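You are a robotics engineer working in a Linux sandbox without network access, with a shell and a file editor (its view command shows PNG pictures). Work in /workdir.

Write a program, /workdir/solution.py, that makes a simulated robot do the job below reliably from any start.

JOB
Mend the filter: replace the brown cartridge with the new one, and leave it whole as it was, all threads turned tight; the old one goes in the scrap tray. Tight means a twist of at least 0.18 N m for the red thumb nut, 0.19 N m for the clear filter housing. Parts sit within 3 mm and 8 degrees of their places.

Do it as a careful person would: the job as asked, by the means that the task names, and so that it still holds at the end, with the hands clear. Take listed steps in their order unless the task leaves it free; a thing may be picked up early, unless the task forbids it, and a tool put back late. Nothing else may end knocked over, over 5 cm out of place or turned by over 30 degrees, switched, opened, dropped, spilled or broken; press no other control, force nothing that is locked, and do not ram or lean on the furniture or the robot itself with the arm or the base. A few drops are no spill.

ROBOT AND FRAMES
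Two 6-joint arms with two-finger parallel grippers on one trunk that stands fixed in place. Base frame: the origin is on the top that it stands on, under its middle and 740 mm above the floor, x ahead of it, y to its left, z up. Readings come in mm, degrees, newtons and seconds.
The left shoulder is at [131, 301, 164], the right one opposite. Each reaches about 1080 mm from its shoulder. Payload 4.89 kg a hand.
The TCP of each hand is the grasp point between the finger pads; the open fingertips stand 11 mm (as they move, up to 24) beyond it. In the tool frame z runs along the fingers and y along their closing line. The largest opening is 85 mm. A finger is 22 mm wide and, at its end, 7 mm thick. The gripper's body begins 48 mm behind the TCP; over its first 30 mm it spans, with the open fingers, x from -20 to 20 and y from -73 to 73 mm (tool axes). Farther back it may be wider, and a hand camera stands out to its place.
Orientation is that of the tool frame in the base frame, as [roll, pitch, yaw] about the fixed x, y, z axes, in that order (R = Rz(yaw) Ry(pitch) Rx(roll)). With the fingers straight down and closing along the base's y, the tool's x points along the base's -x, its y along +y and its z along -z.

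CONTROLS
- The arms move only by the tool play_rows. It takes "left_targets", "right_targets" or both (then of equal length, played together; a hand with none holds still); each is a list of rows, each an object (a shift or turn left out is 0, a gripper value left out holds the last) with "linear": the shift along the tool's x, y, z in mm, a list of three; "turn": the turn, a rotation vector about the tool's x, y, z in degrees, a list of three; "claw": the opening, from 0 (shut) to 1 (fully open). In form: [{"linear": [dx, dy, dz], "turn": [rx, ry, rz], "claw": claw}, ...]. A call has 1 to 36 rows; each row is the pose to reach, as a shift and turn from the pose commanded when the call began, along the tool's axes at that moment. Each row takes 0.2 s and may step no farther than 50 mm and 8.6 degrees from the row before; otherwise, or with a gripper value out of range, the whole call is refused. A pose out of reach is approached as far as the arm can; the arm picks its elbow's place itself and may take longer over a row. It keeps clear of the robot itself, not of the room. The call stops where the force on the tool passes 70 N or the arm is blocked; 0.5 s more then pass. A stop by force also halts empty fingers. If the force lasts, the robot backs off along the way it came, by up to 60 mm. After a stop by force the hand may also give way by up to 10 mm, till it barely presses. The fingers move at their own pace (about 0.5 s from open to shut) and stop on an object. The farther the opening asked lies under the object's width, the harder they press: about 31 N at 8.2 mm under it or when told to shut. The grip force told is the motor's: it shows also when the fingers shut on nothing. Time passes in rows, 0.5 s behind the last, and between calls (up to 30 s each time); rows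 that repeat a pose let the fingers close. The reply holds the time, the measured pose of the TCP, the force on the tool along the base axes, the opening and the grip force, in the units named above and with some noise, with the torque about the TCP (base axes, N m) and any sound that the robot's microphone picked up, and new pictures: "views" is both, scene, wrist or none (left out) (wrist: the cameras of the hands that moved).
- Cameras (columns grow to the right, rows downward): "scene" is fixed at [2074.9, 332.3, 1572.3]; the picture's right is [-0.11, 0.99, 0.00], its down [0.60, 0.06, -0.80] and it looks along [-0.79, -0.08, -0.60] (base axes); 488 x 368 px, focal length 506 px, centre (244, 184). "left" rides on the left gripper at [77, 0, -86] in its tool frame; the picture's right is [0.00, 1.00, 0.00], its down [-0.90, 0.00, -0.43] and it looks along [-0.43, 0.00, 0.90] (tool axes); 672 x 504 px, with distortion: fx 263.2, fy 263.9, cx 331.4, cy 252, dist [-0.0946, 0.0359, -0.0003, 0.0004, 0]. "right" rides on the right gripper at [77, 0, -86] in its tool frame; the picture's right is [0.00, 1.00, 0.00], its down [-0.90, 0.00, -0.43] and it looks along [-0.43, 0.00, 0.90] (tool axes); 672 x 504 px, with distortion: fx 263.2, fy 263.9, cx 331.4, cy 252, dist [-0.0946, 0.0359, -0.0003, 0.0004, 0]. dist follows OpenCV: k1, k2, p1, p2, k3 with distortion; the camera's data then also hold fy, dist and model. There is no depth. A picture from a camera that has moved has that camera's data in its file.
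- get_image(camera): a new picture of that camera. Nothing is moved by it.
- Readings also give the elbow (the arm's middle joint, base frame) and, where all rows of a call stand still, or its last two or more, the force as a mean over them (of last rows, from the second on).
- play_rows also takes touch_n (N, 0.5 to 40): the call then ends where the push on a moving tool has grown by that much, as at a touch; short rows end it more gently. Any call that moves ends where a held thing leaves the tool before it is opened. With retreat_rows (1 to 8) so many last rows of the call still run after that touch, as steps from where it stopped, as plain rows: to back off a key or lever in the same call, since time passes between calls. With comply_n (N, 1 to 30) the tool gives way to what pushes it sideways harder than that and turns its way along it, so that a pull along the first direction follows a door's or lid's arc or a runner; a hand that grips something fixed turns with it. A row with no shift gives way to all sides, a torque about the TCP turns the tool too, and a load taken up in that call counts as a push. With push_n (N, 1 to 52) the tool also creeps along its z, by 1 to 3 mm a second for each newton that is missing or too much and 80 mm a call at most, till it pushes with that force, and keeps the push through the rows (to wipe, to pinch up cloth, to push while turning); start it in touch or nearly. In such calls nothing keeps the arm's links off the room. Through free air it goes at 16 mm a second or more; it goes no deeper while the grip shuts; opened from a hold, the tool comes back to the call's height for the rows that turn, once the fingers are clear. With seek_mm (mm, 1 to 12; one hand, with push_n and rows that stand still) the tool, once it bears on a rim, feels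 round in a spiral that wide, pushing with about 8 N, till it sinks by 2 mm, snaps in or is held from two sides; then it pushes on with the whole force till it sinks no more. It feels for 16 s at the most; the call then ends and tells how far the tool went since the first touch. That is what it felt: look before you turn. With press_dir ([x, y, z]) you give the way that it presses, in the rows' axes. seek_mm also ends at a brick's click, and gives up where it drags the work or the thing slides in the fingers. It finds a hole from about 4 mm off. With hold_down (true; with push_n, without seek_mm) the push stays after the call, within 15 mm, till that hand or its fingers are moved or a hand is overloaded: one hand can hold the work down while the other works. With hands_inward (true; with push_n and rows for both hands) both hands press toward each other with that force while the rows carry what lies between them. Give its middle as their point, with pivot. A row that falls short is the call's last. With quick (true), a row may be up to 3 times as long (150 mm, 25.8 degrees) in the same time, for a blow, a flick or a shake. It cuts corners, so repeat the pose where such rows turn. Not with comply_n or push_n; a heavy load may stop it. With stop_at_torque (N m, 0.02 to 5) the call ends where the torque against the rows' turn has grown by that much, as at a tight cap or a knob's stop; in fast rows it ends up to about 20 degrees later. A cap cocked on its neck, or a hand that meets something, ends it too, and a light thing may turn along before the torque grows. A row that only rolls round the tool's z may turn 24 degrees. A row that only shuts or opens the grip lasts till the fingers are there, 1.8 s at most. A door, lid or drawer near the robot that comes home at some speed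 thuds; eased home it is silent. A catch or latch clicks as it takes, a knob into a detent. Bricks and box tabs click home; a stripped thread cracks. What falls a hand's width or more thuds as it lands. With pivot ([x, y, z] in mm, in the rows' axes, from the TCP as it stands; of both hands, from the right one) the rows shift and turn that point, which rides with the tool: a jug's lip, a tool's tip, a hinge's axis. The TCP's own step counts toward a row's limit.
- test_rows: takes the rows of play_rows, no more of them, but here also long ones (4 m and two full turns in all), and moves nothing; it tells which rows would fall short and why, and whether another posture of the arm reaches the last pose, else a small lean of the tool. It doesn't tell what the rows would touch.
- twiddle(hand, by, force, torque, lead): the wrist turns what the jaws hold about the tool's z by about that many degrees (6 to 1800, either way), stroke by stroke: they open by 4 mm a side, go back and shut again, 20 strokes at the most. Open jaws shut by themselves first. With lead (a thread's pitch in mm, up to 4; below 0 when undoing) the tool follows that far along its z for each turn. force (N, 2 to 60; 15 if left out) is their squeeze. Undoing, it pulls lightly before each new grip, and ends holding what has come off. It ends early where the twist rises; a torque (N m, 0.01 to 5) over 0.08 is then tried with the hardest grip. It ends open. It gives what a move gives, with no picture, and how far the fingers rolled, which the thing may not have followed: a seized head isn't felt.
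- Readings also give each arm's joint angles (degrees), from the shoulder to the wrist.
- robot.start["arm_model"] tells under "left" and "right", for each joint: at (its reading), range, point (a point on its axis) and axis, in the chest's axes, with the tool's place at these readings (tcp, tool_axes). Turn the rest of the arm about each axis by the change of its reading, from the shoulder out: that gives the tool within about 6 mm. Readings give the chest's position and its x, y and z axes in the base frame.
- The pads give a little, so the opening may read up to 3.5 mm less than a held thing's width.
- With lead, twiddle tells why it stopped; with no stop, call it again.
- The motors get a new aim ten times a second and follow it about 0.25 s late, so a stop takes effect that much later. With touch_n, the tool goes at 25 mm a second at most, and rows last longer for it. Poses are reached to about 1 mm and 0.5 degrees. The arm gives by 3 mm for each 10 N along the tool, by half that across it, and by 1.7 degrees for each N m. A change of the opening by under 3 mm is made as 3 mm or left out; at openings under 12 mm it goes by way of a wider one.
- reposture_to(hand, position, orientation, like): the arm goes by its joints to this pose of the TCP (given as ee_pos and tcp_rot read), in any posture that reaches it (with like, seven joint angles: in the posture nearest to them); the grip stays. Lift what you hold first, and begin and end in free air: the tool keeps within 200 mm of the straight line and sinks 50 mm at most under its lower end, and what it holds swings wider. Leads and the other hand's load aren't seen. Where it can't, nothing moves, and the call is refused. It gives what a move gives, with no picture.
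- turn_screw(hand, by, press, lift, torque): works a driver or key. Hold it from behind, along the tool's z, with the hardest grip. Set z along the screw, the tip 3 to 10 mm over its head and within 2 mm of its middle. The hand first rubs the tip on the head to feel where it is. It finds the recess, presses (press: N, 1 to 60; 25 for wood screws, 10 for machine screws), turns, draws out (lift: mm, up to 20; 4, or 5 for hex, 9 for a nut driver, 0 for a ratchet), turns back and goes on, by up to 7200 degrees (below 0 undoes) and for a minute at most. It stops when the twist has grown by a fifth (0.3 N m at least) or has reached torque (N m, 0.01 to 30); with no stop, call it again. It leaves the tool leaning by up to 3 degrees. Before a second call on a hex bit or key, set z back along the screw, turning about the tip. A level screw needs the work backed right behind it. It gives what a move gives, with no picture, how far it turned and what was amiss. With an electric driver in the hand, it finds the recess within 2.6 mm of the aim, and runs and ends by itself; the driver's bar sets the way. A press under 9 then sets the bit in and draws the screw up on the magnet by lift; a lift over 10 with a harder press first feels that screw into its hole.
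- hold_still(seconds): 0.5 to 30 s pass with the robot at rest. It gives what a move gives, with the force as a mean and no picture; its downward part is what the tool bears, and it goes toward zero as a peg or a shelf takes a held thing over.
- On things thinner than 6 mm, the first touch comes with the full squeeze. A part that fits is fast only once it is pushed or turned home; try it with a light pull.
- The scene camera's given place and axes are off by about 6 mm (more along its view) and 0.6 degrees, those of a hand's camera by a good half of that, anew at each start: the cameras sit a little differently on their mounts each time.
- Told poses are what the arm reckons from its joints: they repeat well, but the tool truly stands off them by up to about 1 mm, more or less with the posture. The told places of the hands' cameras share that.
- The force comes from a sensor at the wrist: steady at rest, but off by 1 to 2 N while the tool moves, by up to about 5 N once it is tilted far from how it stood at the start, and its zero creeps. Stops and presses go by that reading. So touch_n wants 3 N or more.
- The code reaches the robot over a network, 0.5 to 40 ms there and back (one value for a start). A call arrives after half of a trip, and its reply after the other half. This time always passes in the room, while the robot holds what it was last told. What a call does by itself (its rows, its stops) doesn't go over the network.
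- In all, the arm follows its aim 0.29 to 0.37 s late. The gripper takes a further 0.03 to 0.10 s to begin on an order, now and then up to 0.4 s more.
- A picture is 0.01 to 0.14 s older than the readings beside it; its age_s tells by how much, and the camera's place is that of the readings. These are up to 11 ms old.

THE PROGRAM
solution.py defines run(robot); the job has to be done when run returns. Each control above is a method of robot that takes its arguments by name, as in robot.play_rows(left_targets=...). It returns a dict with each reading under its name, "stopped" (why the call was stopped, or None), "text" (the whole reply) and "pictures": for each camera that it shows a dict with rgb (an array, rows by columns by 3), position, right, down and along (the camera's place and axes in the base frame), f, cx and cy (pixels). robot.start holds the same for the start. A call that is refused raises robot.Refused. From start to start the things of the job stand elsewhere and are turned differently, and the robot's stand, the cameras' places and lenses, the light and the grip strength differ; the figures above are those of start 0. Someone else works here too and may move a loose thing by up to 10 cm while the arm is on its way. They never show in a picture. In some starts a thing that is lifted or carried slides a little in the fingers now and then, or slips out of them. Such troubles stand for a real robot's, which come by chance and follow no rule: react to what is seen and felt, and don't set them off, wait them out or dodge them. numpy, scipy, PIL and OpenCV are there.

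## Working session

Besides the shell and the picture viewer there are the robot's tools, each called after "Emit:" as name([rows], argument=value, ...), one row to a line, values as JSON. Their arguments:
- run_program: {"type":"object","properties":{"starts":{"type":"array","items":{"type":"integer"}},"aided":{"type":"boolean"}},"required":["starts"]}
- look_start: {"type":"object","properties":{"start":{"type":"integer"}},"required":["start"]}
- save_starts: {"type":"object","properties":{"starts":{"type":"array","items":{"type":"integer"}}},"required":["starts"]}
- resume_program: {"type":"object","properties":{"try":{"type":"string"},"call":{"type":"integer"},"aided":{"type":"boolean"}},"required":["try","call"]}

Start 0 reads:
t: 0.0
left_ee_pos: [478.3, 513.4, 377.4]
left_tcp_rot: [-180.0, 0.0, -179.9]
left_wrist_force: [0.0, 0.0, 0.0]
left_ft_torque: [0.0, 0.0, 0.0]
left_finger_gap: 85.2
left_grasp_force: 0.0
left_joint angles: [-30.8, -11.3, 0.0, 95.6, 84.4, 90.0, -30.8]
left_elbow: [-8.0, 371.0, 580.8]
right_ee_pos: [474.3, -20.4, 390.1]
right_tcp_rot: [-180.0, 0.0, -180.0]
right_wrist_force: [0.0, 0.0, 0.0]
right_ft_torque: [0.0, 0.0, 0.0]
right_finger_gap: 85.2
right_grasp_force: 0.1
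right_joint angles: [30.5, 9.6, 0.0, 73.2, 82.8, 90.0, 30.5]
right_elbow: [117.8, -378.0, 583.1]
chest position: [0.1, -0.1, 164.0]
chest axes: [[1.0, 0.0, 0.0], [0.0, 1.0, 0.0], [0.0, 0.0, 1.0]]
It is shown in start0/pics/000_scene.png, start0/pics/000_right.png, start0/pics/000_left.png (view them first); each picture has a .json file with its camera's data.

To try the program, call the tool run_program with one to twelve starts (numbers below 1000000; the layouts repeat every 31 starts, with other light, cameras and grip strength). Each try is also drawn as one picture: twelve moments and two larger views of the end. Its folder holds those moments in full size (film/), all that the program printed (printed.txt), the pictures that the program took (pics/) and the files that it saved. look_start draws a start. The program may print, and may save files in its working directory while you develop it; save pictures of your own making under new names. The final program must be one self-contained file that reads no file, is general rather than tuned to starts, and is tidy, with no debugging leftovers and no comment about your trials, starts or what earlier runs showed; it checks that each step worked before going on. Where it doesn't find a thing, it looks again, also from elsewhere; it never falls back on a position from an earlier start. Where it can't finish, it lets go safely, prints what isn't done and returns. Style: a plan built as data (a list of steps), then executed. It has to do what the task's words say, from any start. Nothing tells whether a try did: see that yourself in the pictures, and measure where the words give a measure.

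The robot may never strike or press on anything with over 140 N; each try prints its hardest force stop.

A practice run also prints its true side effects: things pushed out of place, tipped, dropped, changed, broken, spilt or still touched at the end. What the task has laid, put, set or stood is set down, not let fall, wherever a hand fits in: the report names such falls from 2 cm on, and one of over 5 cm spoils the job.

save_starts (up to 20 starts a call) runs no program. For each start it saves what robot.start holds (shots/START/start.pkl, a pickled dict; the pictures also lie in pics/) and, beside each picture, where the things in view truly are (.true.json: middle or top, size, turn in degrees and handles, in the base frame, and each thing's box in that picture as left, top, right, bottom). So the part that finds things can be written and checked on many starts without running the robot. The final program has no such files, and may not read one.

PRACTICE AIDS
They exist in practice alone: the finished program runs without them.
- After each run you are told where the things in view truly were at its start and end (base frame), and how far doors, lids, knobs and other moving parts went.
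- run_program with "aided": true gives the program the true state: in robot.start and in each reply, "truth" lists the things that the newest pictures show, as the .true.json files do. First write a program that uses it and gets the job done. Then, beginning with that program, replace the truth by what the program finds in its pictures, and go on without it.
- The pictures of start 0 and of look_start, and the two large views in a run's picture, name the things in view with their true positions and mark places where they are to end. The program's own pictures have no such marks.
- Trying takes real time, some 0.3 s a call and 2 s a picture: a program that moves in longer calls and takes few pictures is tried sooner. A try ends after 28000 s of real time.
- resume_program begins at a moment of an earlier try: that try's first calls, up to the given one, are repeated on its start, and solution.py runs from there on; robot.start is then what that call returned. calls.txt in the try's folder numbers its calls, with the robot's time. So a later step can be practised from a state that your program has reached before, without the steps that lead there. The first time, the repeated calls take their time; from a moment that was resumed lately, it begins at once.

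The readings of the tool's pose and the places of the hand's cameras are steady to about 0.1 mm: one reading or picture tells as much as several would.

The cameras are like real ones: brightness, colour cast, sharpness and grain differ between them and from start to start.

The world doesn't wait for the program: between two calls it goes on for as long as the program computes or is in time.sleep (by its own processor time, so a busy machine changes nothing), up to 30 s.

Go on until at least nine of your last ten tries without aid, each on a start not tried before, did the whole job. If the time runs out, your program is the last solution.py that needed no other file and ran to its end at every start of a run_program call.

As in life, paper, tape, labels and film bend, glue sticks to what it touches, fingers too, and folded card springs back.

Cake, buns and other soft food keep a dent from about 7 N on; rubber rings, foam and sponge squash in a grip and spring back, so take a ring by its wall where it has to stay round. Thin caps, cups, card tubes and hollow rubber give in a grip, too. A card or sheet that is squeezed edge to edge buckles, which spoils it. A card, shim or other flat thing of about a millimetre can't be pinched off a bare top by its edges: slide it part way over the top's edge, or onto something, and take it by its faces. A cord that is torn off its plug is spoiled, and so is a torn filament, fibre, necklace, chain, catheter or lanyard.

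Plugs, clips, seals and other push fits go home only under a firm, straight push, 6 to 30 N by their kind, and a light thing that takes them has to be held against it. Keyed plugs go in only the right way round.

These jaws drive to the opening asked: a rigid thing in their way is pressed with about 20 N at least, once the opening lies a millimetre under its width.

```bash
cd /workdir; ls -laR . | head -50; cat start0/pics/*.json; nproc; free -g; python3 -c "import cv2, numpy, scipy; print(cv2.__version__, numpy.__version__, scipy.__version__)"
```

```text
.:
total 16
drwxr-xr-x  4 agent agent 4096 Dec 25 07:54 .
drwxr-xr-x 22 root  root  4096 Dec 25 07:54 ..
drwxr-xr-x  2 agent agent 4096 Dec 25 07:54 pics
drwxr-xr-x  3 agent agent 4096 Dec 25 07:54 start0

./pics:
total 8
drwxr-xr-x 2 agent agent 4096 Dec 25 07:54 .
drwxr-xr-x 4 agent agent 4096 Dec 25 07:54 ..

./start0:
total 12
drwxr-xr-x 3 agent agent 4096 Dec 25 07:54 .
drwxr-xr-x 4 agent agent 4096 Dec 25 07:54 ..
drwxr-xr-x 2 agent agent 4096 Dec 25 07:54 pics

./start0/pics:
total 1252
drwxr-xr-x 2 agent agent   4096 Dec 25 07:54 .
drwxr-xr-x 3 agent agent   4096 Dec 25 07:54 ..
-rw-r--r-- 1 agent agent    270 Jan  1  1970 000_left.json
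-rw-r--r-- 1 agent agent 471384 Jan  1  1970 000_left.png
-rw-r--r-- 1 agent agent    272 Jan  1  1970 000_right.json
-rw-r--r-- 1 agent agent 489790 Jan  1  1970 000_right.png
-rw-r--r-- 1 agent agent    194 Jan  1  1970 000_scene.json
-rw-r--r-- 1 agent agent 291988 Jan  1  1970 000_scene.png
{"position": [401.2, 513.4, 464.1], "right": [-0.0, 1.0, -0.0008], "down": [0.9026, 0.0003, 0.4306], "along": [0.4306, -0.0007, -0.9026], "f": 263.2, "cx": 331.4, "cy": 252.0, "fy": 263.9, "dist": [-0.0946, 0.0359, -0.0003, 0.0004, 0], "model": "radial", "age_s": 0.026}{"position": [398.3, -19.8, 476.7], "right": [0.0003, 1.0, -0.0016], "down": [0.9028, 0.0004, 0.4301], "along": [0.4301, -0.0015, -0.9028], "f": 263.2, "cx": 331.4, "cy": 252.0, "fy": 263.9, "dist": [-0.0946, 0.0359, -0.0003, 0.0004, 0], "model": "radial", "age_s": 0.017}{"position": [2074.9, 332.3, 1572.3], "right": [-0.1051, 0.9945, 0.0], "down": [0.598, 0.0632, -0.799], "along": [-0.7946, -0.084, -0.6013], "f": 505.5, "cx": 244.0, "cy": 184.0, "age_s": 0.072}2
               total        used        free      shared  buff/cache   available
Mem:               3           0           3           0           0           3
Swap:              0           0           0
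4.12.0 2.3.5 1.16.1
```

View /workdir/start0/pics/000_scene.png

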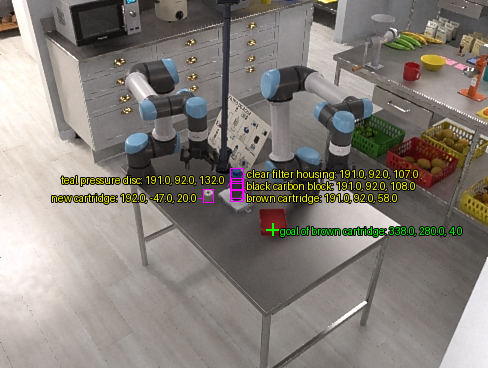

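View /workdir/start0/pics/000_right.png

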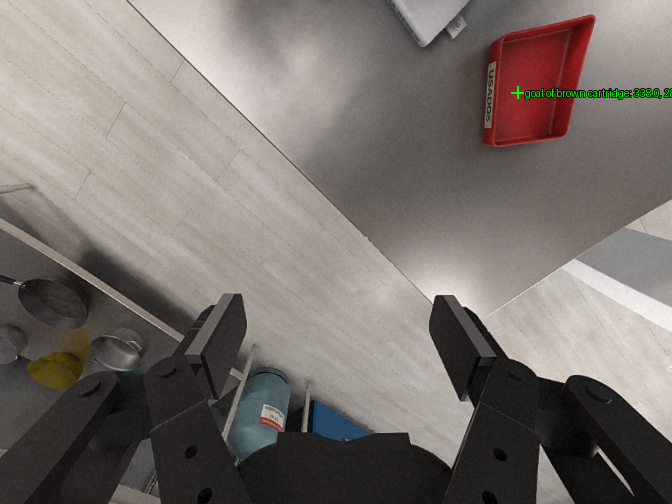

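View /workdir/start0/pics/000_left.png

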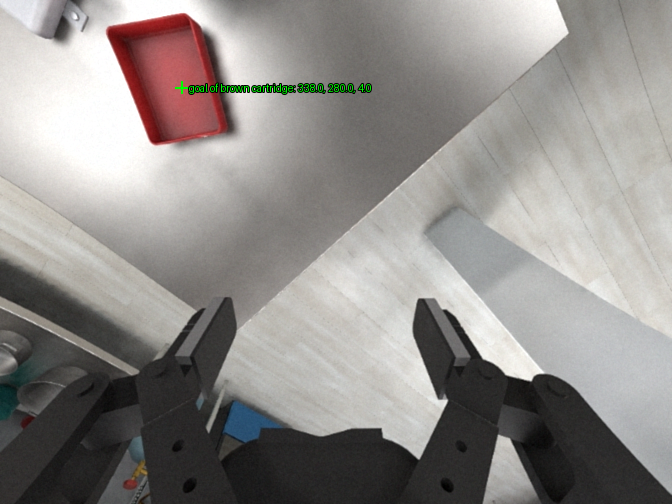

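Emit:
save_starts(starts=[0,1,2,3,4,5,6,7,8,9,10,11,12,13,14,15,16,17,18,19])

```text
shots/0: start.pkl, pics/000_scene.true.json, pics/000_right.true.json, pics/000_left.true.json
shots/1: start.pkl, pics/000_scene.true.json, pics/000_right.true.json, pics/000_left.true.json
shots/2: start.pkl, pics/000_scene.true.json, pics/000_right.true.json, pics/000_left.true.json
shots/3: start.pkl, pics/000_scene.true.json, pics/000_right.true.json, pics/000_left.true.json
shots/4: start.pkl, pics/000_scene.true.json, pics/000_right.true.json, pics/000_left.true.json
shots/5: start.pkl, pics/000_scene.true.json, pics/000_right.true.json, pics/000_left.true.json
shots/6: start.pkl, pics/000_scene.true.json, pics/000_right.true.json, pics/000_left.true.json
shots/7: start.pkl, pics/000_scene.true.json, pics/000_right.true.json, pics/000_left.true.json
shots/8: start.pkl, pics/000_scene.true.json, pics/000_right.true.json, pics/000_left.true.json
shots/9: start.pkl, pics/000_scene.true.json, pics/000_right.true.json, pics/000_left.true.json
shots/10: start.pkl, pics/000_scene.true.json, pics/000_right.true.json, pics/000_left.true.json
shots/11: start.pkl, pics/000_scene.true.json, pics/000_right.true.json, pics/000_left.true.json
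shots/12: start.pkl, pics/000_scene.true.json, pics/000_right.true.json, pics/000_left.true.json
shots/13: start.pkl, pics/000_scene.true.json, pics/000_right.true.json, pics/000_left.true.json
shots/14: start.pkl, pics/000_scene.true.json, pics/000_right.true.json, pics/000_left.true.json
shots/15: start.pkl, pics/000_scene.true.json, pics/000_right.true.json, pics/000_left.true.json
shots/16: start.pkl, pics/000_scene.true.json, pics/000_right.true.json, pics/000_left.true.json
shots/17: start.pkl, pics/000_scene.true.json, pics/000_right.true.json, pics/000_left.true.json
shots/18: start.pkl, pics/000_scene.true.json, pics/000_right.true.json, pics/000_left.true.json
shots/19: start.pkl, pics/000_scene.true.json, pics/000_right.true.json, pics/000_left.true.json
```

Emit:
look_start(start=1)

```text
t: 0.0
left_ee_pos: [474.2, -26.7, 424.0]
left_tcp_rot: [-180.0, 0.0, -180.0]
left_wrist_force: [0.0, 0.0, 0.0]
left_ft_torque: [0.0, 0.0, 0.0]
left_finger_gap: 85.2
left_grasp_force: 0.1
left_joint angles: [34.5, 15.5, 0.0, 60.8, 76.3, 90.0, 34.5]
left_elbow: [150.1, 350.2, 574.1]
right_ee_pos: [391.4, -521.9, 369.1]
right_tcp_rot: [180.0, 0.0, -179.9]
right_wrist_force: [0.0, 0.0, 0.0]
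right_ft_torque: [0.0, 0.0, 0.0]
right_finger_gap: 85.2
right_grasp_force: 0.1
right_joint angles: [-39.9, -23.3, 0.0, 105.0, 81.6, 90.0, -39.9]
right_elbow: [-65.0, -307.1, 554.1]
chest position: [-0.0, -0.1, 164.2]
chest axes: [[1.0, 0.0004, 0.0], [-0.0004, 1.0, 0.0], [0.0, 0.0, 1.0]]
pictures: runs/002_start1/pics/000_scene.png, runs/002_start1/pics/000_right.png, runs/002_start1/pics/000_left.png
```

```bash
cd /workdir; cat shots/0/pics/*.true.json; python3 -c "
import pickle
d=pickle.load(open('shots/0/start.pkl','rb'))
for k,v in d.items():
    if k!='pictures': print(k, ':', v)
for k,v in d['pictures'].items(): print(k, {a:b for a,b in v.items() if a!='rgb'})
"
```

```text
{"time_s": 0.0, "things": [{"name": "new cartridge", "centre": [192.0, -47.0, 20.0], "size": [48.0, 48.0, 40.0], "yaw": 134.0, "tilt": 0, "foot_top_z": [0.0, 40.0]}, {"name": "black carbon block", "centre": [191.0, 92.0, 108.0], "size": [48.0, 48.0, 38.0], "yaw": 45.0, "tilt": 0, "foot_top_z": [89.0, 127.0]}, {"name": "teal pressure disc", "centre": [191.0, 92.0, 132.0], "size": [48.0, 48.0, 11.0], "yaw": 45.0, "tilt": 0, "foot_top_z": [127.0, 138.0]}, {"name": "clear filter housing", "centre": [191.0, 92.0, 107.0], "size": [66.0, 64.0, 161.0], "yaw": 45.0, "tilt": 0, "foot_top_z": [26.0, 187.0]}, {"name": "brown cartridge", "centre": [191.0, 92.0, 58.0], "size": [48.0, 48.0, 40.0], "yaw": 45.0, "tilt": 0, "foot_top_z": [38.0, 78.0]}, {"name": "filter scrap", "top": [338.0, 280.0, 4.0], "size": [144.0, 114.0], "yaw": 9.0}]}{"time_s": 0.0, "things": [{"name": "new cartridge", "centre": [192.0, -47.0, 20.0], "size": [48.0, 48.0, 40.0], "yaw": 134.0, "tilt": 0, "foot_top_z": [0.0, 40.0]}, {"name": "black carbon block", "centre": [191.0, 92.0, 108.0], "size": [48.0, 48.0, 38.0], "yaw": 45.0, "tilt":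 0, "foot_top_z": [89.0, 127.0]}, {"name": "teal pressure disc", "centre": [191.0, 92.0, 132.0], "size": [48.0, 48.0, 11.0], "yaw": 45.0, "tilt": 0, "foot_top_z": [127.0, 138.0]}, {"name": "clear filter housing", "centre": [191.0, 92.0, 107.0], "size": [66.0, 64.0, 161.0], "yaw": 45.0, "tilt": 0, "foot_top_z": [26.0, 187.0]}, {"name": "brown cartridge", "centre": [191.0, 92.0, 58.0], "size": [48.0, 48.0, 40.0], "yaw": 45.0, "tilt": 0, "foot_top_z": [38.0, 78.0]}, {"name": "filter scrap", "top": [338.0, 280.0, 4.0], "size": [144.0, 114.0], "yaw": 9.0}]}{"time_s": 0.0, "things": [{"name": "new cartridge", "centre": [192.0, -47.0, 20.0], "size": [48.0, 48.0, 40.0], "yaw": 134.0, "tilt": 0, "foot_top_z": [0.0, 40.0], "box": [203, 189, 213, 202]}, {"name": "black carbon block", "centre": [191.0, 92.0, 108.0], "size": [48.0, 48.0, 38.0], "yaw": 45.0, "tilt": 0, "foot_top_z": [89.0, 127.0], "box": [231, 181, 242, 190]}, {"name": "teal pressure disc", "centre": [191.0, 92.0, 132.0], "size": [48.0, 48.0, 11.0], "yaw": 45.0, "tilt": 0, "foot_top_z": [127.0, 138.0], "box": [231, 178, 242, 183]}, {"name": "clear filter housing", "centre": [191.0, 92.0, 107.0], "size": [66.0, 64.0, 161.0], "yaw": 45.0, "tilt": 0, "foot_top_z": [26.0, 187.0], "box": [230, 168, 243, 201]}, {"name": "brown cartridge", "centre": [191.0, 92.0, 58.0], "size": [48.0, 48.0, 40.0], "yaw": 45.0, "tilt": 0, "foot_top_z": [38.0, 78.0], "box": [231, 189, 242, 198]}, {"name": "filter scrap", "top": [338.0, 280.0, 4.0], "size": [144.0, 114.0], "yaw": 9.0}]}stopped : None
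text : t: 0.0
left_ee_pos: [478.3, 513.4, 377.4]
left_tcp_rot: [-180.0, 0.0, -179.9]
left_wrist_force: [0.0, 0.0, 0.0]
left_ft_torque: [0.0, 0.0, 0.0]
left_finger_gap: 85.2
left_grasp_force: 0.0
left_joint angles: [-30.8, -11.3, 0.0, 95.6, 84.4, 90.0, -30.8]
left_elbow: [-8.0, 371.0, 580.8]
right_ee_pos: [474.3, -20.4, 390.1]
right_tcp_rot: [-180.0, 0.0, -180.0]
right_wrist_force: [0.0, 0.0, 0.0]
right_ft_torque: [0.0, 0.0, 0.0]
right_finger_gap: 85.2
right_grasp_force: 0.1
right_joint angles: [30.5, 9.6, 0.0, 73.2, 82.8, 90.0, 30.5]
right_elbow: [117.8, -378.0, 583.1]
chest position: [0.1, -0.1, 164.0]
chest axes: [[1.0, 0.0, 0.0], [0.0, 1.0, 0.0], [0.0, 0.0, 1.0]]
t : 0.0
left_ee_pos : [478.3, 513.4, 377.4]
left_tcp_rot : [-180.0, 0.0, -179.9]
left_wrist_force : [0.0, 0.0, 0.0]
left_ft_torque : [0.0, 0.0, 0.0]
left_finger_gap : 85.2
left_grasp_force : 0.0
left_joint angles : [-30.8, -11.3, 0.0, 95.6, 84.4, 90.0, -30.8]
left_elbow : [-8.0, 371.0, 580.8]
right_ee_pos : [474.3, -20.4, 390.1]
right_tcp_rot : [-180.0, 0.0, -180.0]
right_wrist_force : [0.0, 0.0, 0.0]
right_ft_torque : [0.0, 0.0, 0.0]
right_finger_gap : 85.2
right_grasp_force : 0.1
right_joint angles : [30.5, 9.6, 0.0, 73.2, 82.8, 90.0, 30.5]
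right_elbow : [117.8, -378.0, 583.1]
chest position : [0.1, -0.1, 164.0]
chest axes : [[1.0, 0.0, 0.0], [0.0, 1.0, 0.0], [0.0, 0.0, 1.0]]
arm_model : {'left': {'at': [-30.81, -11.3, 0.0, 95.65, 84.4, 90.0, -30.75], 'range': [[-170.0, 170.0], [-95.0, 112.0], [0.0, 0.0], [2.0, 164.0], [-66.0, 273.0], [-170.0, 170.0], [-175.0, 175.0]], 'point': [[60.0, 420.0, 0.0], [130.7, 301.5, 0.0], [130.7, 301.5, 0.0], [-7.9, 371.3, 416.8], [327.1, 571.2, 455.4], [392.2, 462.1, 455.4], [478.1, 513.3, 355.5]], 'axis': [[0.0, 0.0, -1.0], [-0.5122, 0.8589, 0.0], [0.0, 0.0, 0.0], [-0.5122, 0.8589, 0.0], [0.5122, -0.8589, 0.0], [0.8589, 0.5122, 0.0009], [-0.0008, -0.0004, 1.0]], 'slides': [False, False, False, False, False, False, False], 'tcp': [478.2, 513.4, 213.4], 'tool_axes': [[-1.0, -0.001, -0.0008], [-0.001, 1.0, 0.0004], [0.0008, 0.0004, -1.0]]}, 'right': {'at': [30.53, 9.61, 0.0, 73.19, 82.81, 90.01, 30.5], 'range': [[-170.0, 170.0], [-95.0, 112.0], [0.0, 0.0], [2.0, 164.0], [-66.0, 273.0], [-170.0, 170.0], [-175.0, 175.0]], 'point': [[60.0, -420.0, 0.0], [-10.1, -301.1, 0.0], [-10.1, -301.1, 0.0], [117.6, -377.9, 419.1], [452.6, -180.4, 468.2], [388.1, -71.0, 468.2], [474.2, -20.2, 368.2]], 'axis': [[0.0, 0.0, 1.0], [-0.508, 0.8614, 0.0], [0.0, 0.0, 0.0], [-0.508, 0.8614, 0.0], [0.508, -0.8614, 0.0], [-0.8614, -0.508, -0.0002], [0.0003, -0.0001, -1.0]], 'slides': [False, False, False, False, False, False, False], 'tcp': [474.3, -20.2, 226.2], 'tool_axes': [[-1.0, -0.0005, -0.0003], [-0.0005, 1.0, -0.0001], [0.0003, -0.0001, -1.0]]}}
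scene {'position': array([2074.9,  332.3, 1572.3]), 'right': array([-0.1051,  0.9945,  0.    ]), 'down': array([ 0.598 ,  0.0632, -0.799 ]), 'along': array([-0.7946, -0.084 , -0.6013]), 'f': 505.5, 'cx': 244.0, 'cy': 184.0, 'age_s': 0.072}
right {'position': array([398.3, -19.8, 476.7]), 'right': array([ 3.0e-04,  1.0e+00, -1.6e-03]), 'down': array([9.028e-01, 4.000e-04, 4.301e-01]), 'along': array([ 0.4301, -0.0015, -0.9028]), 'f': 263.2, 'cx': 331.4, 'cy': 252.0, 'fy': 263.9, 'dist': array([-0.0946,  0.0359, -0.0003,  0.0004,  0.    ]), 'model': 'radial', 'age_s': 0.017}
left {'position': array([401.2, 513.4, 464.1]), 'right': array([-0.e+00,  1.e+00, -8.e-04]), 'down': array([9.026e-01, 3.000e-04, 4.306e-01]), 'along': array([ 4.306e-01, -7.000e-04, -9.026e-01]), 'f': 263.2, 'cx': 331.4, 'cy': 252.0, 'fy': 263.9, 'dist': array([-0.0946,  0.0359, -0.0003,  0.0004,  0.    ]), 'model': 'radial', 'age_s': 0.026}
```

View /workdir/runs/002_start1/pics/000_scene.png

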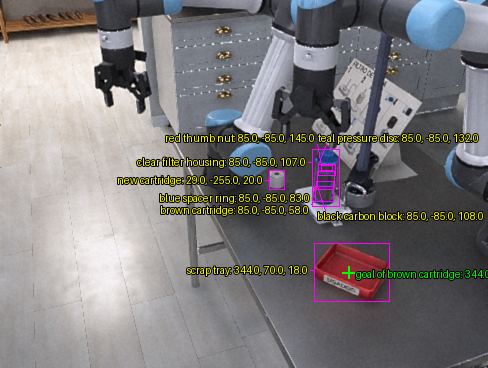

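Emit:
save_starts(starts=[20,21,22,23,24,25,26,27,28,29,30])

```text
shots/20: start.pkl, pics/000_scene.true.json, pics/000_right.true.json, pics/000_left.true.json
shots/21: start.pkl, pics/000_scene.true.json, pics/000_right.true.json, pics/000_left.true.json
shots/22: start.pkl, pics/000_scene.true.json, pics/000_right.true.json, pics/000_left.true.json
shots/23: start.pkl, pics/000_scene.true.json, pics/000_right.true.json, pics/000_left.true.json
shots/24: start.pkl, pics/000_scene.true.json, pics/000_right.true.json, pics/000_left.true.json
shots/25: start.pkl, pics/000_scene.true.json, pics/000_right.true.json, pics/000_left.true.json
shots/26: start.pkl, pics/000_scene.true.json, pics/000_right.true.json, pics/000_left.true.json
shots/27: start.pkl, pics/000_scene.true.json, pics/000_right.true.json, pics/000_left.true.json
shots/28: start.pkl, pics/000_scene.true.json, pics/000_right.true.json, pics/000_left.true.json
shots/29: start.pkl, pics/000_scene.true.json, pics/000_right.true.json, pics/000_left.true.json
shots/30: start.pkl, pics/000_scene.true.json, pics/000_right.true.json, pics/000_left.true.json
```

```bash
cd /workdir; cat > tools_sum.py <<'E'
import pickle, json, numpy as np, cv2
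for s in range(31):
    d=pickle.load(open(f'shots/{s}/start.pkl','rb'))
    t=json.load(open(f'shots/{s}/pics/000_scene.true.json'))
    print('==',s,'L',d['left_ee_pos'],d['left_tcp_rot'],'R',d['right_ee_pos'],d['right_tcp_rot'],'chest',d['chest position'],'cam',d['pictures']['scene']['position'],d['pictures']['scene']['f'], d['pictures']['scene']['rgb'].shape, d['pictures']['left']['rgb'].shape, d['pictures']['left']['f'])
    for th in t['things']:
        print('   ',{k:v for k,v in th.items() if k not in('tilt',)})
E
python3 tools_sum.py > sum.txt; head -c 14000 sum.txt
```

```text
== 0 L [478.3, 513.4, 377.4] [-180.0, 0.0, -179.9] R [474.3, -20.4, 390.1] [-180.0, 0.0, -180.0] chest [0.1, -0.1, 164.0] cam [2074.9  332.3 1572.3] 505.5 (368, 488, 3) (504, 672, 3) 263.2
    {'name': 'new cartridge', 'centre': [192.0, -47.0, 20.0], 'size': [48.0, 48.0, 40.0], 'yaw': 134.0, 'foot_top_z': [0.0, 40.0], 'box': [203, 189, 213, 202]}
    {'name': 'black carbon block', 'centre': [191.0, 92.0, 108.0], 'size': [48.0, 48.0, 38.0], 'yaw': 45.0, 'foot_top_z': [89.0, 127.0], 'box': [231, 181, 242, 190]}
    {'name': 'teal pressure disc', 'centre': [191.0, 92.0, 132.0], 'size': [48.0, 48.0, 11.0], 'yaw': 45.0, 'foot_top_z': [127.0, 138.0], 'box': [231, 178, 242, 183]}
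    {'name': 'clear filter housing', 'centre': [191.0, 92.0, 107.0], 'size': [66.0, 64.0, 161.0], 'yaw': 45.0, 'foot_top_z': [26.0, 187.0], 'box': [230, 168, 243, 201]}
    {'name': 'brown cartridge', 'centre': [191.0, 92.0, 58.0], 'size': [48.0, 48.0, 40.0], 'yaw': 45.0, 'foot_top_z': [38.0, 78.0], 'box': [231, 189, 242, 198]}
    {'name': 'filter scrap', 'top': [338.0, 280.0, 4.0], 'size': [144.0, 114.0], 'yaw': 9.0}
== 1 L [474.2, -26.7, 424.0] [-180.0, 0.0, -180.0] R [391.4, -521.9, 369.1] [180.0, 0.0, -179.9] chest [-0.0, -0.1, 164.2] cam [1306.5  222.4  880.9] 505.5 (368, 488, 3) (504, 672, 3) 263.2
    {'name': 'new cartridge', 'centre': [29.0, -255.0, 20.0], 'size': [48.0, 48.0, 40.0], 'yaw': -132.0, 'foot_top_z': [0.0, 40.0], 'box': [269, 170, 284, 189]}
    {'name': 'blue spacer ring', 'centre': [85.0, -85.0, 83.0], 'size': [50.0, 50.0, 11.0], 'yaw': 45.0, 'foot_top_z': [78.0, 89.0], 'box': [316, 181, 333, 189]}
    {'name': 'black carbon block', 'centre': [85.0, -85.0, 108.0], 'size': [48.0, 48.0, 38.0], 'yaw': 45.0, 'foot_top_z': [89.0, 127.0], 'box': [317, 171, 334, 186]}
    {'name': 'teal pressure disc', 'centre': [85.0, -85.0, 132.0], 'size': [48.0, 48.0, 11.0], 'yaw': 45.0, 'foot_top_z': [127.0, 138.0], 'box': [318, 164, 335, 175]}
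    {'name': 'red thumb nut', 'centre': [85.0, -85.0, 145.0], 'size': [32.0, 30.0, 14.0], 'yaw': 45.0, 'foot_top_z': [138.0, 152.0], 'box': [321, 165, 332, 170]}
    {'name': 'clear filter housing', 'centre': [85.0, -85.0, 107.0], 'size': [66.0, 64.0, 161.0], 'yaw': 45.0, 'foot_top_z': [26.0, 187.0], 'box': [312, 149, 339, 206]}
    {'name': 'brown cartridge', 'centre': [85.0, -85.0, 58.0], 'size': [48.0, 48.0, 40.0], 'yaw': 45.0, 'foot_top_z': [38.0, 78.0], 'box': [315, 186, 333, 201]}
    {'name': 'filter scrap', 'top': [344.0, 70.0, 4.0], 'size': [144.0, 114.0], 'yaw': 81.0}
    {'name': 'scrap tray', 'centre': [344.0, 70.0, 18.0], 'size': [150.0, 120.0, 35.0], 'yaw': 81.0, 'foot_top_z': [0.0, 35.0], 'box': [314, 243, 389, 301]}
== 2 L [518.4, 214.5, 405.8] [-179.9, 0.1, -179.9] R [439.3, -179.9, 423.0] [179.9, 0.0, 180.0] chest [-0.1, 0.1, 164.1] cam [1662.5  177.5 1094.6] 505.5 (368, 488, 3) (504, 672, 3) 263.2
    {'name': 'new cartridge', 'centre': [20.0, -170.0, 20.0], 'size': [48.0, 48.0, 40.0], 'yaw': -133.0, 'foot_top_z': [0.0, 40.0], 'box': [220, 175, 233, 190]}
    {'name': 'blue spacer ring', 'centre': [156.0, -14.0, 83.0], 'size': [50.0, 50.0, 11.0], 'yaw': 45.0, 'foot_top_z': [78.0, 89.0], 'box': [254, 189, 268, 197]}
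    {'name': 'black carbon block', 'centre': [156.0, -14.0, 108.0], 'size': [48.0, 48.0, 38.0], 'yaw': 45.0, 'foot_top_z': [89.0, 127.0], 'box': [255, 183, 268, 194]}
    {'name': 'teal pressure disc', 'centre': [156.0, -14.0, 132.0], 'size': [48.0, 48.0, 11.0], 'yaw': 45.0, 'foot_top_z': [127.0, 138.0], 'box': [255, 177, 268, 185]}
    {'name': 'clear filter housing', 'centre': [156.0, -14.0, 107.0], 'size': [66.0, 64.0, 161.0], 'yaw': 45.0, 'foot_top_z': [26.0, 187.0], 'box': [252, 164, 271, 210]}
    {'name': 'brown cartridge', 'centre': [156.0, -14.0, 58.0], 'size': [48.0, 48.0, 40.0], 'yaw': 45.0, 'foot_top_z': [38.0, 78.0], 'box': [254, 194, 268, 206]}
    {'name': 'filter scrap', 'top': [322.0, 137.0, 4.0], 'size': [144.0, 114.0], 'yaw': 57.0}
    {'name': 'scrap tray', 'centre': [322.0, 137.0, 18.0], 'size': [150.0, 120.0, 35.0], 'yaw': 57.0, 'foot_top_z': [0.0, 35.0], 'box': [271, 219, 326, 261]}
== 3 L [501.1, 252.3, 398.5] [-180.0, 0.0, -180.0] R [514.0, -282.3, 398.9] [180.0, 0.1, 179.9] chest [-0.1, -0.0, 164.0] cam [1675.3   46.5 1268.2] 505.5 (368, 488, 3) (504, 672, 3) 263.2
    {'name': 'new cartridge', 'centre': [323.0, -72.0, 20.0], 'size': [48.0, 48.0, 40.0], 'yaw': 74.0, 'foot_top_z': [0.0, 40.0], 'box': [226, 205, 240, 221]}
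    {'name': 'black carbon block', 'centre': [226.0, -14.0, 108.0], 'size': [48.0, 48.0, 38.0], 'yaw': 45.0, 'foot_top_z': [89.0, 127.0], 'box': [243, 176, 256, 186]}
    {'name': 'teal pressure disc', 'centre': [226.0, -14.0, 132.0], 'size': [48.0, 48.0, 11.0], 'yaw': 45.0, 'foot_top_z': [127.0, 138.0], 'box': [243, 171, 256, 178]}
    {'name': 'clear filter housing', 'centre': [226.0, -14.0, 107.0], 'size': [66.0, 64.0, 161.0], 'yaw': 45.0, 'foot_top_z': [26.0, 187.0], 'box': [241, 158, 259, 200]}
    {'name': 'brown cartridge', 'centre': [226.0, -14.0, 58.0], 'size': [48.0, 48.0, 40.0], 'yaw': 45.0, 'foot_top_z': [38.0, 78.0], 'box': [243, 186, 256, 197]}
    {'name': 'filter scrap', 'top': [490.0, 179.0, 4.0], 'size': [144.0, 114.0], 'yaw': 68.0}
    {'name': 'scrap tray', 'centre': [490.0, 179.0, 18.0], 'size': [150.0, 120.0, 35.0], 'yaw': 68.0, 'foot_top_z': [0.0, 35.0], 'box': [277, 228, 330, 270]}
== 4 L [487.8, 277.2, 340.7] [-179.9, 0.0, -179.9] R [443.4, -171.2, 432.1] [179.9, 0.3, 180.0] chest [0.1, -0.1, 164.0] cam [-536.2  772.6  882.8] 505.5 (368, 488, 3) (504, 672, 3) 263.2
    {'name': 'new cartridge', 'centre': [176.0, 291.0, 20.0], 'size': [48.0, 48.0, 40.0], 'yaw': 60.0, 'foot_top_z': [0.0, 40.0]}
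    {'name': 'blue spacer ring', 'centre': [230.0, 0.0, 83.0], 'size': [50.0, 50.0, 11.0], 'yaw': -90.0, 'foot_top_z': [78.0, 89.0], 'box': [228, 201, 246, 208]}
    {'name': 'black carbon block', 'centre': [230.0, 0.0, 108.0], 'size': [48.0, 48.0, 38.0], 'yaw': -90.0, 'foot_top_z': [89.0, 127.0], 'box': [228, 189, 246, 205]}
    {'name': 'teal pressure disc', 'centre': [230.0, 0.0, 132.0], 'size': [48.0, 48.0, 11.0], 'yaw': -90.0, 'foot_top_z': [127.0, 138.0], 'box': [229, 182, 246, 193]}
    {'name': 'red thumb nut', 'centre': [230.0, 0.0, 145.0], 'size': [32.0, 30.0, 14.0], 'yaw': -90.0, 'foot_top_z': [138.0, 152.0], 'box': [230, 183, 243, 188]}
    {'name': 'clear filter housing', 'centre': [230.0, 0.0, 107.0], 'size': [66.0, 64.0, 161.0], 'yaw': -90.0, 'foot_top_z': [26.0, 187.0], 'box': [226, 164, 249, 225]}
    {'name': 'brown cartridge', 'centre': [230.0, 0.0, 58.0], 'size': [48.0, 48.0, 40.0], 'yaw': -90.0, 'foot_top_z': [38.0, 78.0], 'box': [228, 204, 246, 220]}
    {'name': 'leaflet', 'centre': [478.0, 237.0, 133.0], 'size': [420.0, 193.0, 265.0], 'yaw': -85.0, 'foot_top_z': [0.0, 265.0], 'box': [8, 124, 182, 282]}
== 5 L [560.4, -24.0, 334.6] [180.0, 0.0, -180.0] R [390.2, -401.6, 433.7] [-179.9, 0.0, -180.0] chest [-0.1, 0.2, 164.0] cam [1583.4 1069.1 1302.2] 505.5 (368, 488, 3) (504, 672, 3) 263.2
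    {'name': 'new cartridge', 'centre': [92.0, -209.0, 20.0], 'size': [48.0, 48.0, 40.0], 'yaw': 22.0, 'foot_top_z': [0.0, 40.0], 'box': [251, 188, 261, 200]}
    {'name': 'black carbon block', 'centre': [50.0, -120.0, 108.0], 'size': [48.0, 48.0, 38.0], 'yaw': 45.0, 'foot_top_z': [89.0, 127.0], 'box': [272, 178, 283, 187]}
    {'name': 'teal pressure disc', 'centre': [50.0, -120.0, 132.0], 'size': [48.0, 48.0, 11.0], 'yaw': 45.0, 'foot_top_z': [127.0, 138.0], 'box': [272, 174, 283, 180]}
    {'name': 'clear filter housing', 'centre': [50.0, -120.0, 107.0], 'size': [66.0, 64.0, 161.0], 'yaw': 45.0, 'foot_top_z': [26.0, 187.0], 'box': [269, 164, 285, 200]}
    {'name': 'brown cartridge', 'centre': [50.0, -120.0, 58.0], 'size': [48.0, 48.0, 40.0], 'yaw': 45.0, 'foot_top_z': [38.0, 78.0], 'box': [271, 188, 282, 197]}
    {'name': 'filter scrap', 'top': [235.0, 127.0, 4.0], 'size': [144.0, 114.0], 'yaw': 70.0}
== 6 L [460.5, 319.7, 434.5] [-180.0, 0.0, 180.0] R [454.9, -134.1, 437.1] [-179.9, -0.1, 179.9] chest [0.1, -0.1, 164.1] cam [  -62.8 -1247.6  1124.8] 505.5 (368, 488, 3) (504, 672, 3) 263.2
    {'name': 'new cartridge', 'centre': [260.0, 219.0, 20.0], 'size': [48.0, 48.0, 40.0], 'yaw': -27.0, 'foot_top_z': [0.0, 40.0], 'box': [233, 190, 246, 207]}
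    {'name': 'blue spacer ring', 'centre': [180.0, 50.0, 83.0], 'size': [50.0, 50.0, 11.0], 'yaw': -90.0, 'foot_top_z': [78.0, 89.0], 'box': [219, 216, 234, 222]}
    {'name': 'black carbon block', 'centre': [180.0, 50.0, 108.0], 'size': [48.0, 48.0, 38.0], 'yaw': -90.0, 'foot_top_z': [89.0, 127.0], 'box': [219, 206, 234, 219]}
    {'name': 'teal pressure disc', 'centre': [180.0, 50.0, 132.0], 'size': [48.0, 48.0, 11.0], 'yaw': -90.0, 'foot_top_z': [127.0, 138.0], 'box': [219, 201, 234, 210]}
    {'name': 'clear filter housing', 'centre': [180.0, 50.0, 107.0], 'size': [66.0, 64.0, 161.0], 'yaw': -90.0, 'foot_top_z': [26.0, 187.0], 'box': [216, 187, 237, 236]}
    {'name': 'brown cartridge', 'centre': [180.0, 50.0, 58.0], 'size': [48.0, 48.0, 40.0], 'yaw': -90.0, 'foot_top_z': [38.0, 78.0], 'box': [219, 219, 234, 231]}
    {'name': 'filter scrap', 'top': [178.0, -180.0, 4.0], 'size': [144.0, 114.0], 'yaw': -122.0}
    {'name': 'leaflet', 'centre': [487.0, 346.0, 133.0], 'size': [420.0, 193.0, 265.0], 'yaw': -77.0, 'foot_top_z': [0.0, 265.0], 'box': [250, 93, 339, 212]}
== 7 L [381.2, -75.7, 430.1] [180.0, 0.0, -179.9] R [401.2, -525.8, 398.3] [-180.0, 0.1, 179.9] chest [0.1, -0.2, 164.0] cam [ -409.  -1266.3   971.1] 505.5 (368, 488, 3) (504, 672, 3) 263.2
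    {'name': 'new cartridge', 'centre': [193.0, -243.0, 20.0], 'size': [48.0, 48.0, 40.0], 'yaw': 78.0, 'foot_top_z': [0.0, 40.0]}
    {'name': 'blue spacer ring', 'centre': [120.0, -120.0, 83.0], 'size': [50.0, 50.0, 11.0], 'yaw': 45.0, 'foot_top_z': [78.0, 89.0], 'box': [226, 172, 242, 179]}
    {'name': 'black carbon block', 'centre': [120.0, -120.0, 108.0], 'size': [48.0, 48.0, 38.0], 'yaw': 45.0, 'foot_top_z': [89.0, 127.0], 'box': [226, 161, 242, 175]}
    {'name': 'teal pressure disc', 'centre': [120.0, -120.0, 132.0], 'size': [48.0, 48.0, 11.0], 'yaw': 45.0, 'foot_top_z': [127.0, 138.0], 'box': [226, 155, 242, 165]}
    {'name': 'clear filter housing', 'centre': [120.0, -120.0, 107.0], 'size': [66.0, 64.0, 161.0], 'yaw': 45.0, 'foot_top_z': [26.0, 187.0], 'box': [223, 140, 245, 194]}
    {'name': 'brown cartridge', 'centre': [120.0, -120.0, 58.0], 'size': [48.0, 48.0, 40.0], 'yaw': 45.0, 'foot_top_z': [38.0, 78.0], 'box': [226, 175, 242, 189]}
    {'name': 'filter scrap', 'top': [385.0, 103.0, 4.0], 'size': [144.0, 114.0], 'yaw': 80.0}
== 8 L [607.0, 440.2, 354.1] [180.0, 0.0, -180.0] R [452.7, -143.0, 433.6] [180.0, 0.0, -180.0] chest [0.2, -0.1, 164.3] cam [-1008.9  -736.3  1089.3] 505.5 (368, 488, 3) (504, 672, 3) 263.2
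    {'name': 'new cartridge', 'centre': [315.0, 107.0, 20.0], 'size': [48.0, 48.0, 40.0], 'yaw': -12.0, 'foot_top_z': [0.0, 40.0], 'box': [249, 194, 259, 209]}
    {'name': 'blue spacer ring', 'centre': [230.0, 100.0, 83.0], 'size': [50.0, 50.0, 11.0], 'yaw': -90.0, 'foot_top_z': [78.0, 89.0]}
    {'name': 'black carbon block', 'centre': [230.0, 100.0, 108.0], 'size': [48.0, 48.0, 38.0], 'yaw': -90.0, 'foot_top_z': [89.0, 127.0], 'box': [235, 189, 249, 202]}
    {'name': 'teal pressure disc', 'centre': [230.0, 100.0, 132.0], 'size': [48.0, 48.0, 11.0], 'yaw': -90.0, 'foot_top_z': [127.0, 138.0], 'box': [235, 185, 249, 193]}
    {'name': 'clear filter housing', 'centre': [230.0, 100.0, 107.0], 'size': [66.0, 64.0, 161.0], 'yaw': -90.0, 'foot_top_z': [26.0, 187.0], 'box': [232, 171, 251, 218]}
    {'name': 'brown cartridge', 'centre': [230.0, 100.0, 58.0], 'size': [48.0, 48.0, 40.0], 'yaw': -90.0, 'foot_top_z': [38.0, 78.0], 'box': [235, 202, 249, 214]}
    {'name': 'leaflet', 'centre': [523.0, 174.0, 133.0], 'size': [420.0, 193.0, 265.0], 'yaw': -111.0, 'foot_top_z': [0.0, 265.0], 'box': [219, 99, 305, 209]}
== 9 L [448.6, 337.6, 433.4] [179.9, 0.0, -179.9] R [653.3, -282.0, 271.4] [-180.0, -0.1, -179.9] chest [-0.0, 0.0, 163.9] cam [  206.5 -1558.2  1192.6] 505.5 (368, 488, 3) (504, 672, 3) 263.2
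    {'name': 'new cartridge', 'centre': [212.0, -94.0, 20.0], 'size': [48.0, 48.0, 40.0], 'yaw': -22.0, 'foot_top_z': [0.0, 40.0], 'box': [229, 229, 242, 246]}
    {'name': 'blue spacer ring', 'centre': [226.0, 57.0, 83.0], 'size': [50.0, 50.0, 11.0], 'yaw': 45.0, 'foot_top_z': [78.0, 89.0]}
    {'name': 'black carbon block', 'centre': [226.0, 57.0, 108.0], 'size': [48.0, 48.0, 38.0], 'yaw': 45.0, 'foot_top_z': [89.0, 127.0], 'box': [232, 192, 245, 202]}
    {'name': 'teal pressure disc', 'centre': [226.0, 57.0, 132.0], 'size': [48.0, 48.0, 11.0], 'yaw': 45.0, 'foot_top_z': [127.0, 138.0], 'box': [232, 187, 244, 194]}
    {'name': 'clear filter housing', 'centre': [226.0, 57.0, 107.0], 'size': [66.0, 64.0, 161.0], 'yaw': 45.0, 'foot_top_z': [26.0, 187.0], 'box': [230, 175, 247, 217]}
    {'name': 'brown cartridge', 'centre': [226.0, 57.0, 58.0], 'size': [48.0, 48.0, 40.0], 'yaw': 45.0, 'foot_top_z': [38.0, 78.0], 'box': [232, 202, 245, 213]}
    {'name': 'filter scrap', 'top': [409.0, 239.0, 4.0], 'size': [144.0, 114.0], 'yaw': 22.0}
    {'name': 'scrap tray', 'centre': [409.0, 239.0, 18.0], 'size': [150.0, 120.0, 35.0], 'yaw': 22.0, 'foot_top_z': [0.0, 35.0], 'box': [260, 175, 302, 202]}
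== 10 L [468.9, -74.1, 435.6] [-179.9, 0.0, -179.9] R [439.8, -436.3, 429.8] [-179.9, 0.1, -179.9] chest [-0.0, -0.0, 163.9] cam [1514.3  378.6 1049.4] 505.5 (368, 488, 3) (504, 672, 3) 263.2
    {'name': 'new cartridge', 'centre': [96.0, -32.0, 20.0], 'size': [48.0, 48.0, 40.0], 'yaw': 111.0, 'foot_top_z': [0.0, 40.0], 'box': [313, 203, 328, 220]}
    {'name': 'blue spacer ring', 'centre': [120.0, -120.0, 83.0], 'size': [50.0, 50.0, 11.0], 'yaw': 45.0, 'foot_top_z': [78.0, 89.0], 'box': [288, 191, 303, 199]}
    {'name': 'black carbon block', 'centre': [120.0, -120.0, 108.0], 'size': [48.0, 48.0, 38.0], 'yaw': 45.0, 'foot_to
```

```bash
cd /workdir; mkdir -p dev; cat > dev/mont.py <<'E'
import pickle, json, numpy as np, cv2
for g in range(4):
    ims=[]
    for s in range(g*9,g*9+9):
        if s<31:
            d=pickle.load(open(f'shots/{s}/start.pkl','rb'))
            im=cv2.cvtColor(d['pictures']['scene']['rgb'],cv2.COLOR_RGB2BGR)
            im=cv2.resize(im,(488,368))
            cv2.putText(im,str(s),(5,25),0,0.8,(0,255,255),2)
        else: im=np.zeros((368,488,3),np.uint8)
        ims.append(im)
    cv2.imwrite(f'dev/m{g}.png',np.vstack([np.hstack(ims[i*3:i*3+3]) for i in range(3)]))
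E
python3 dev/mont.py
```

```text
(no output)
```

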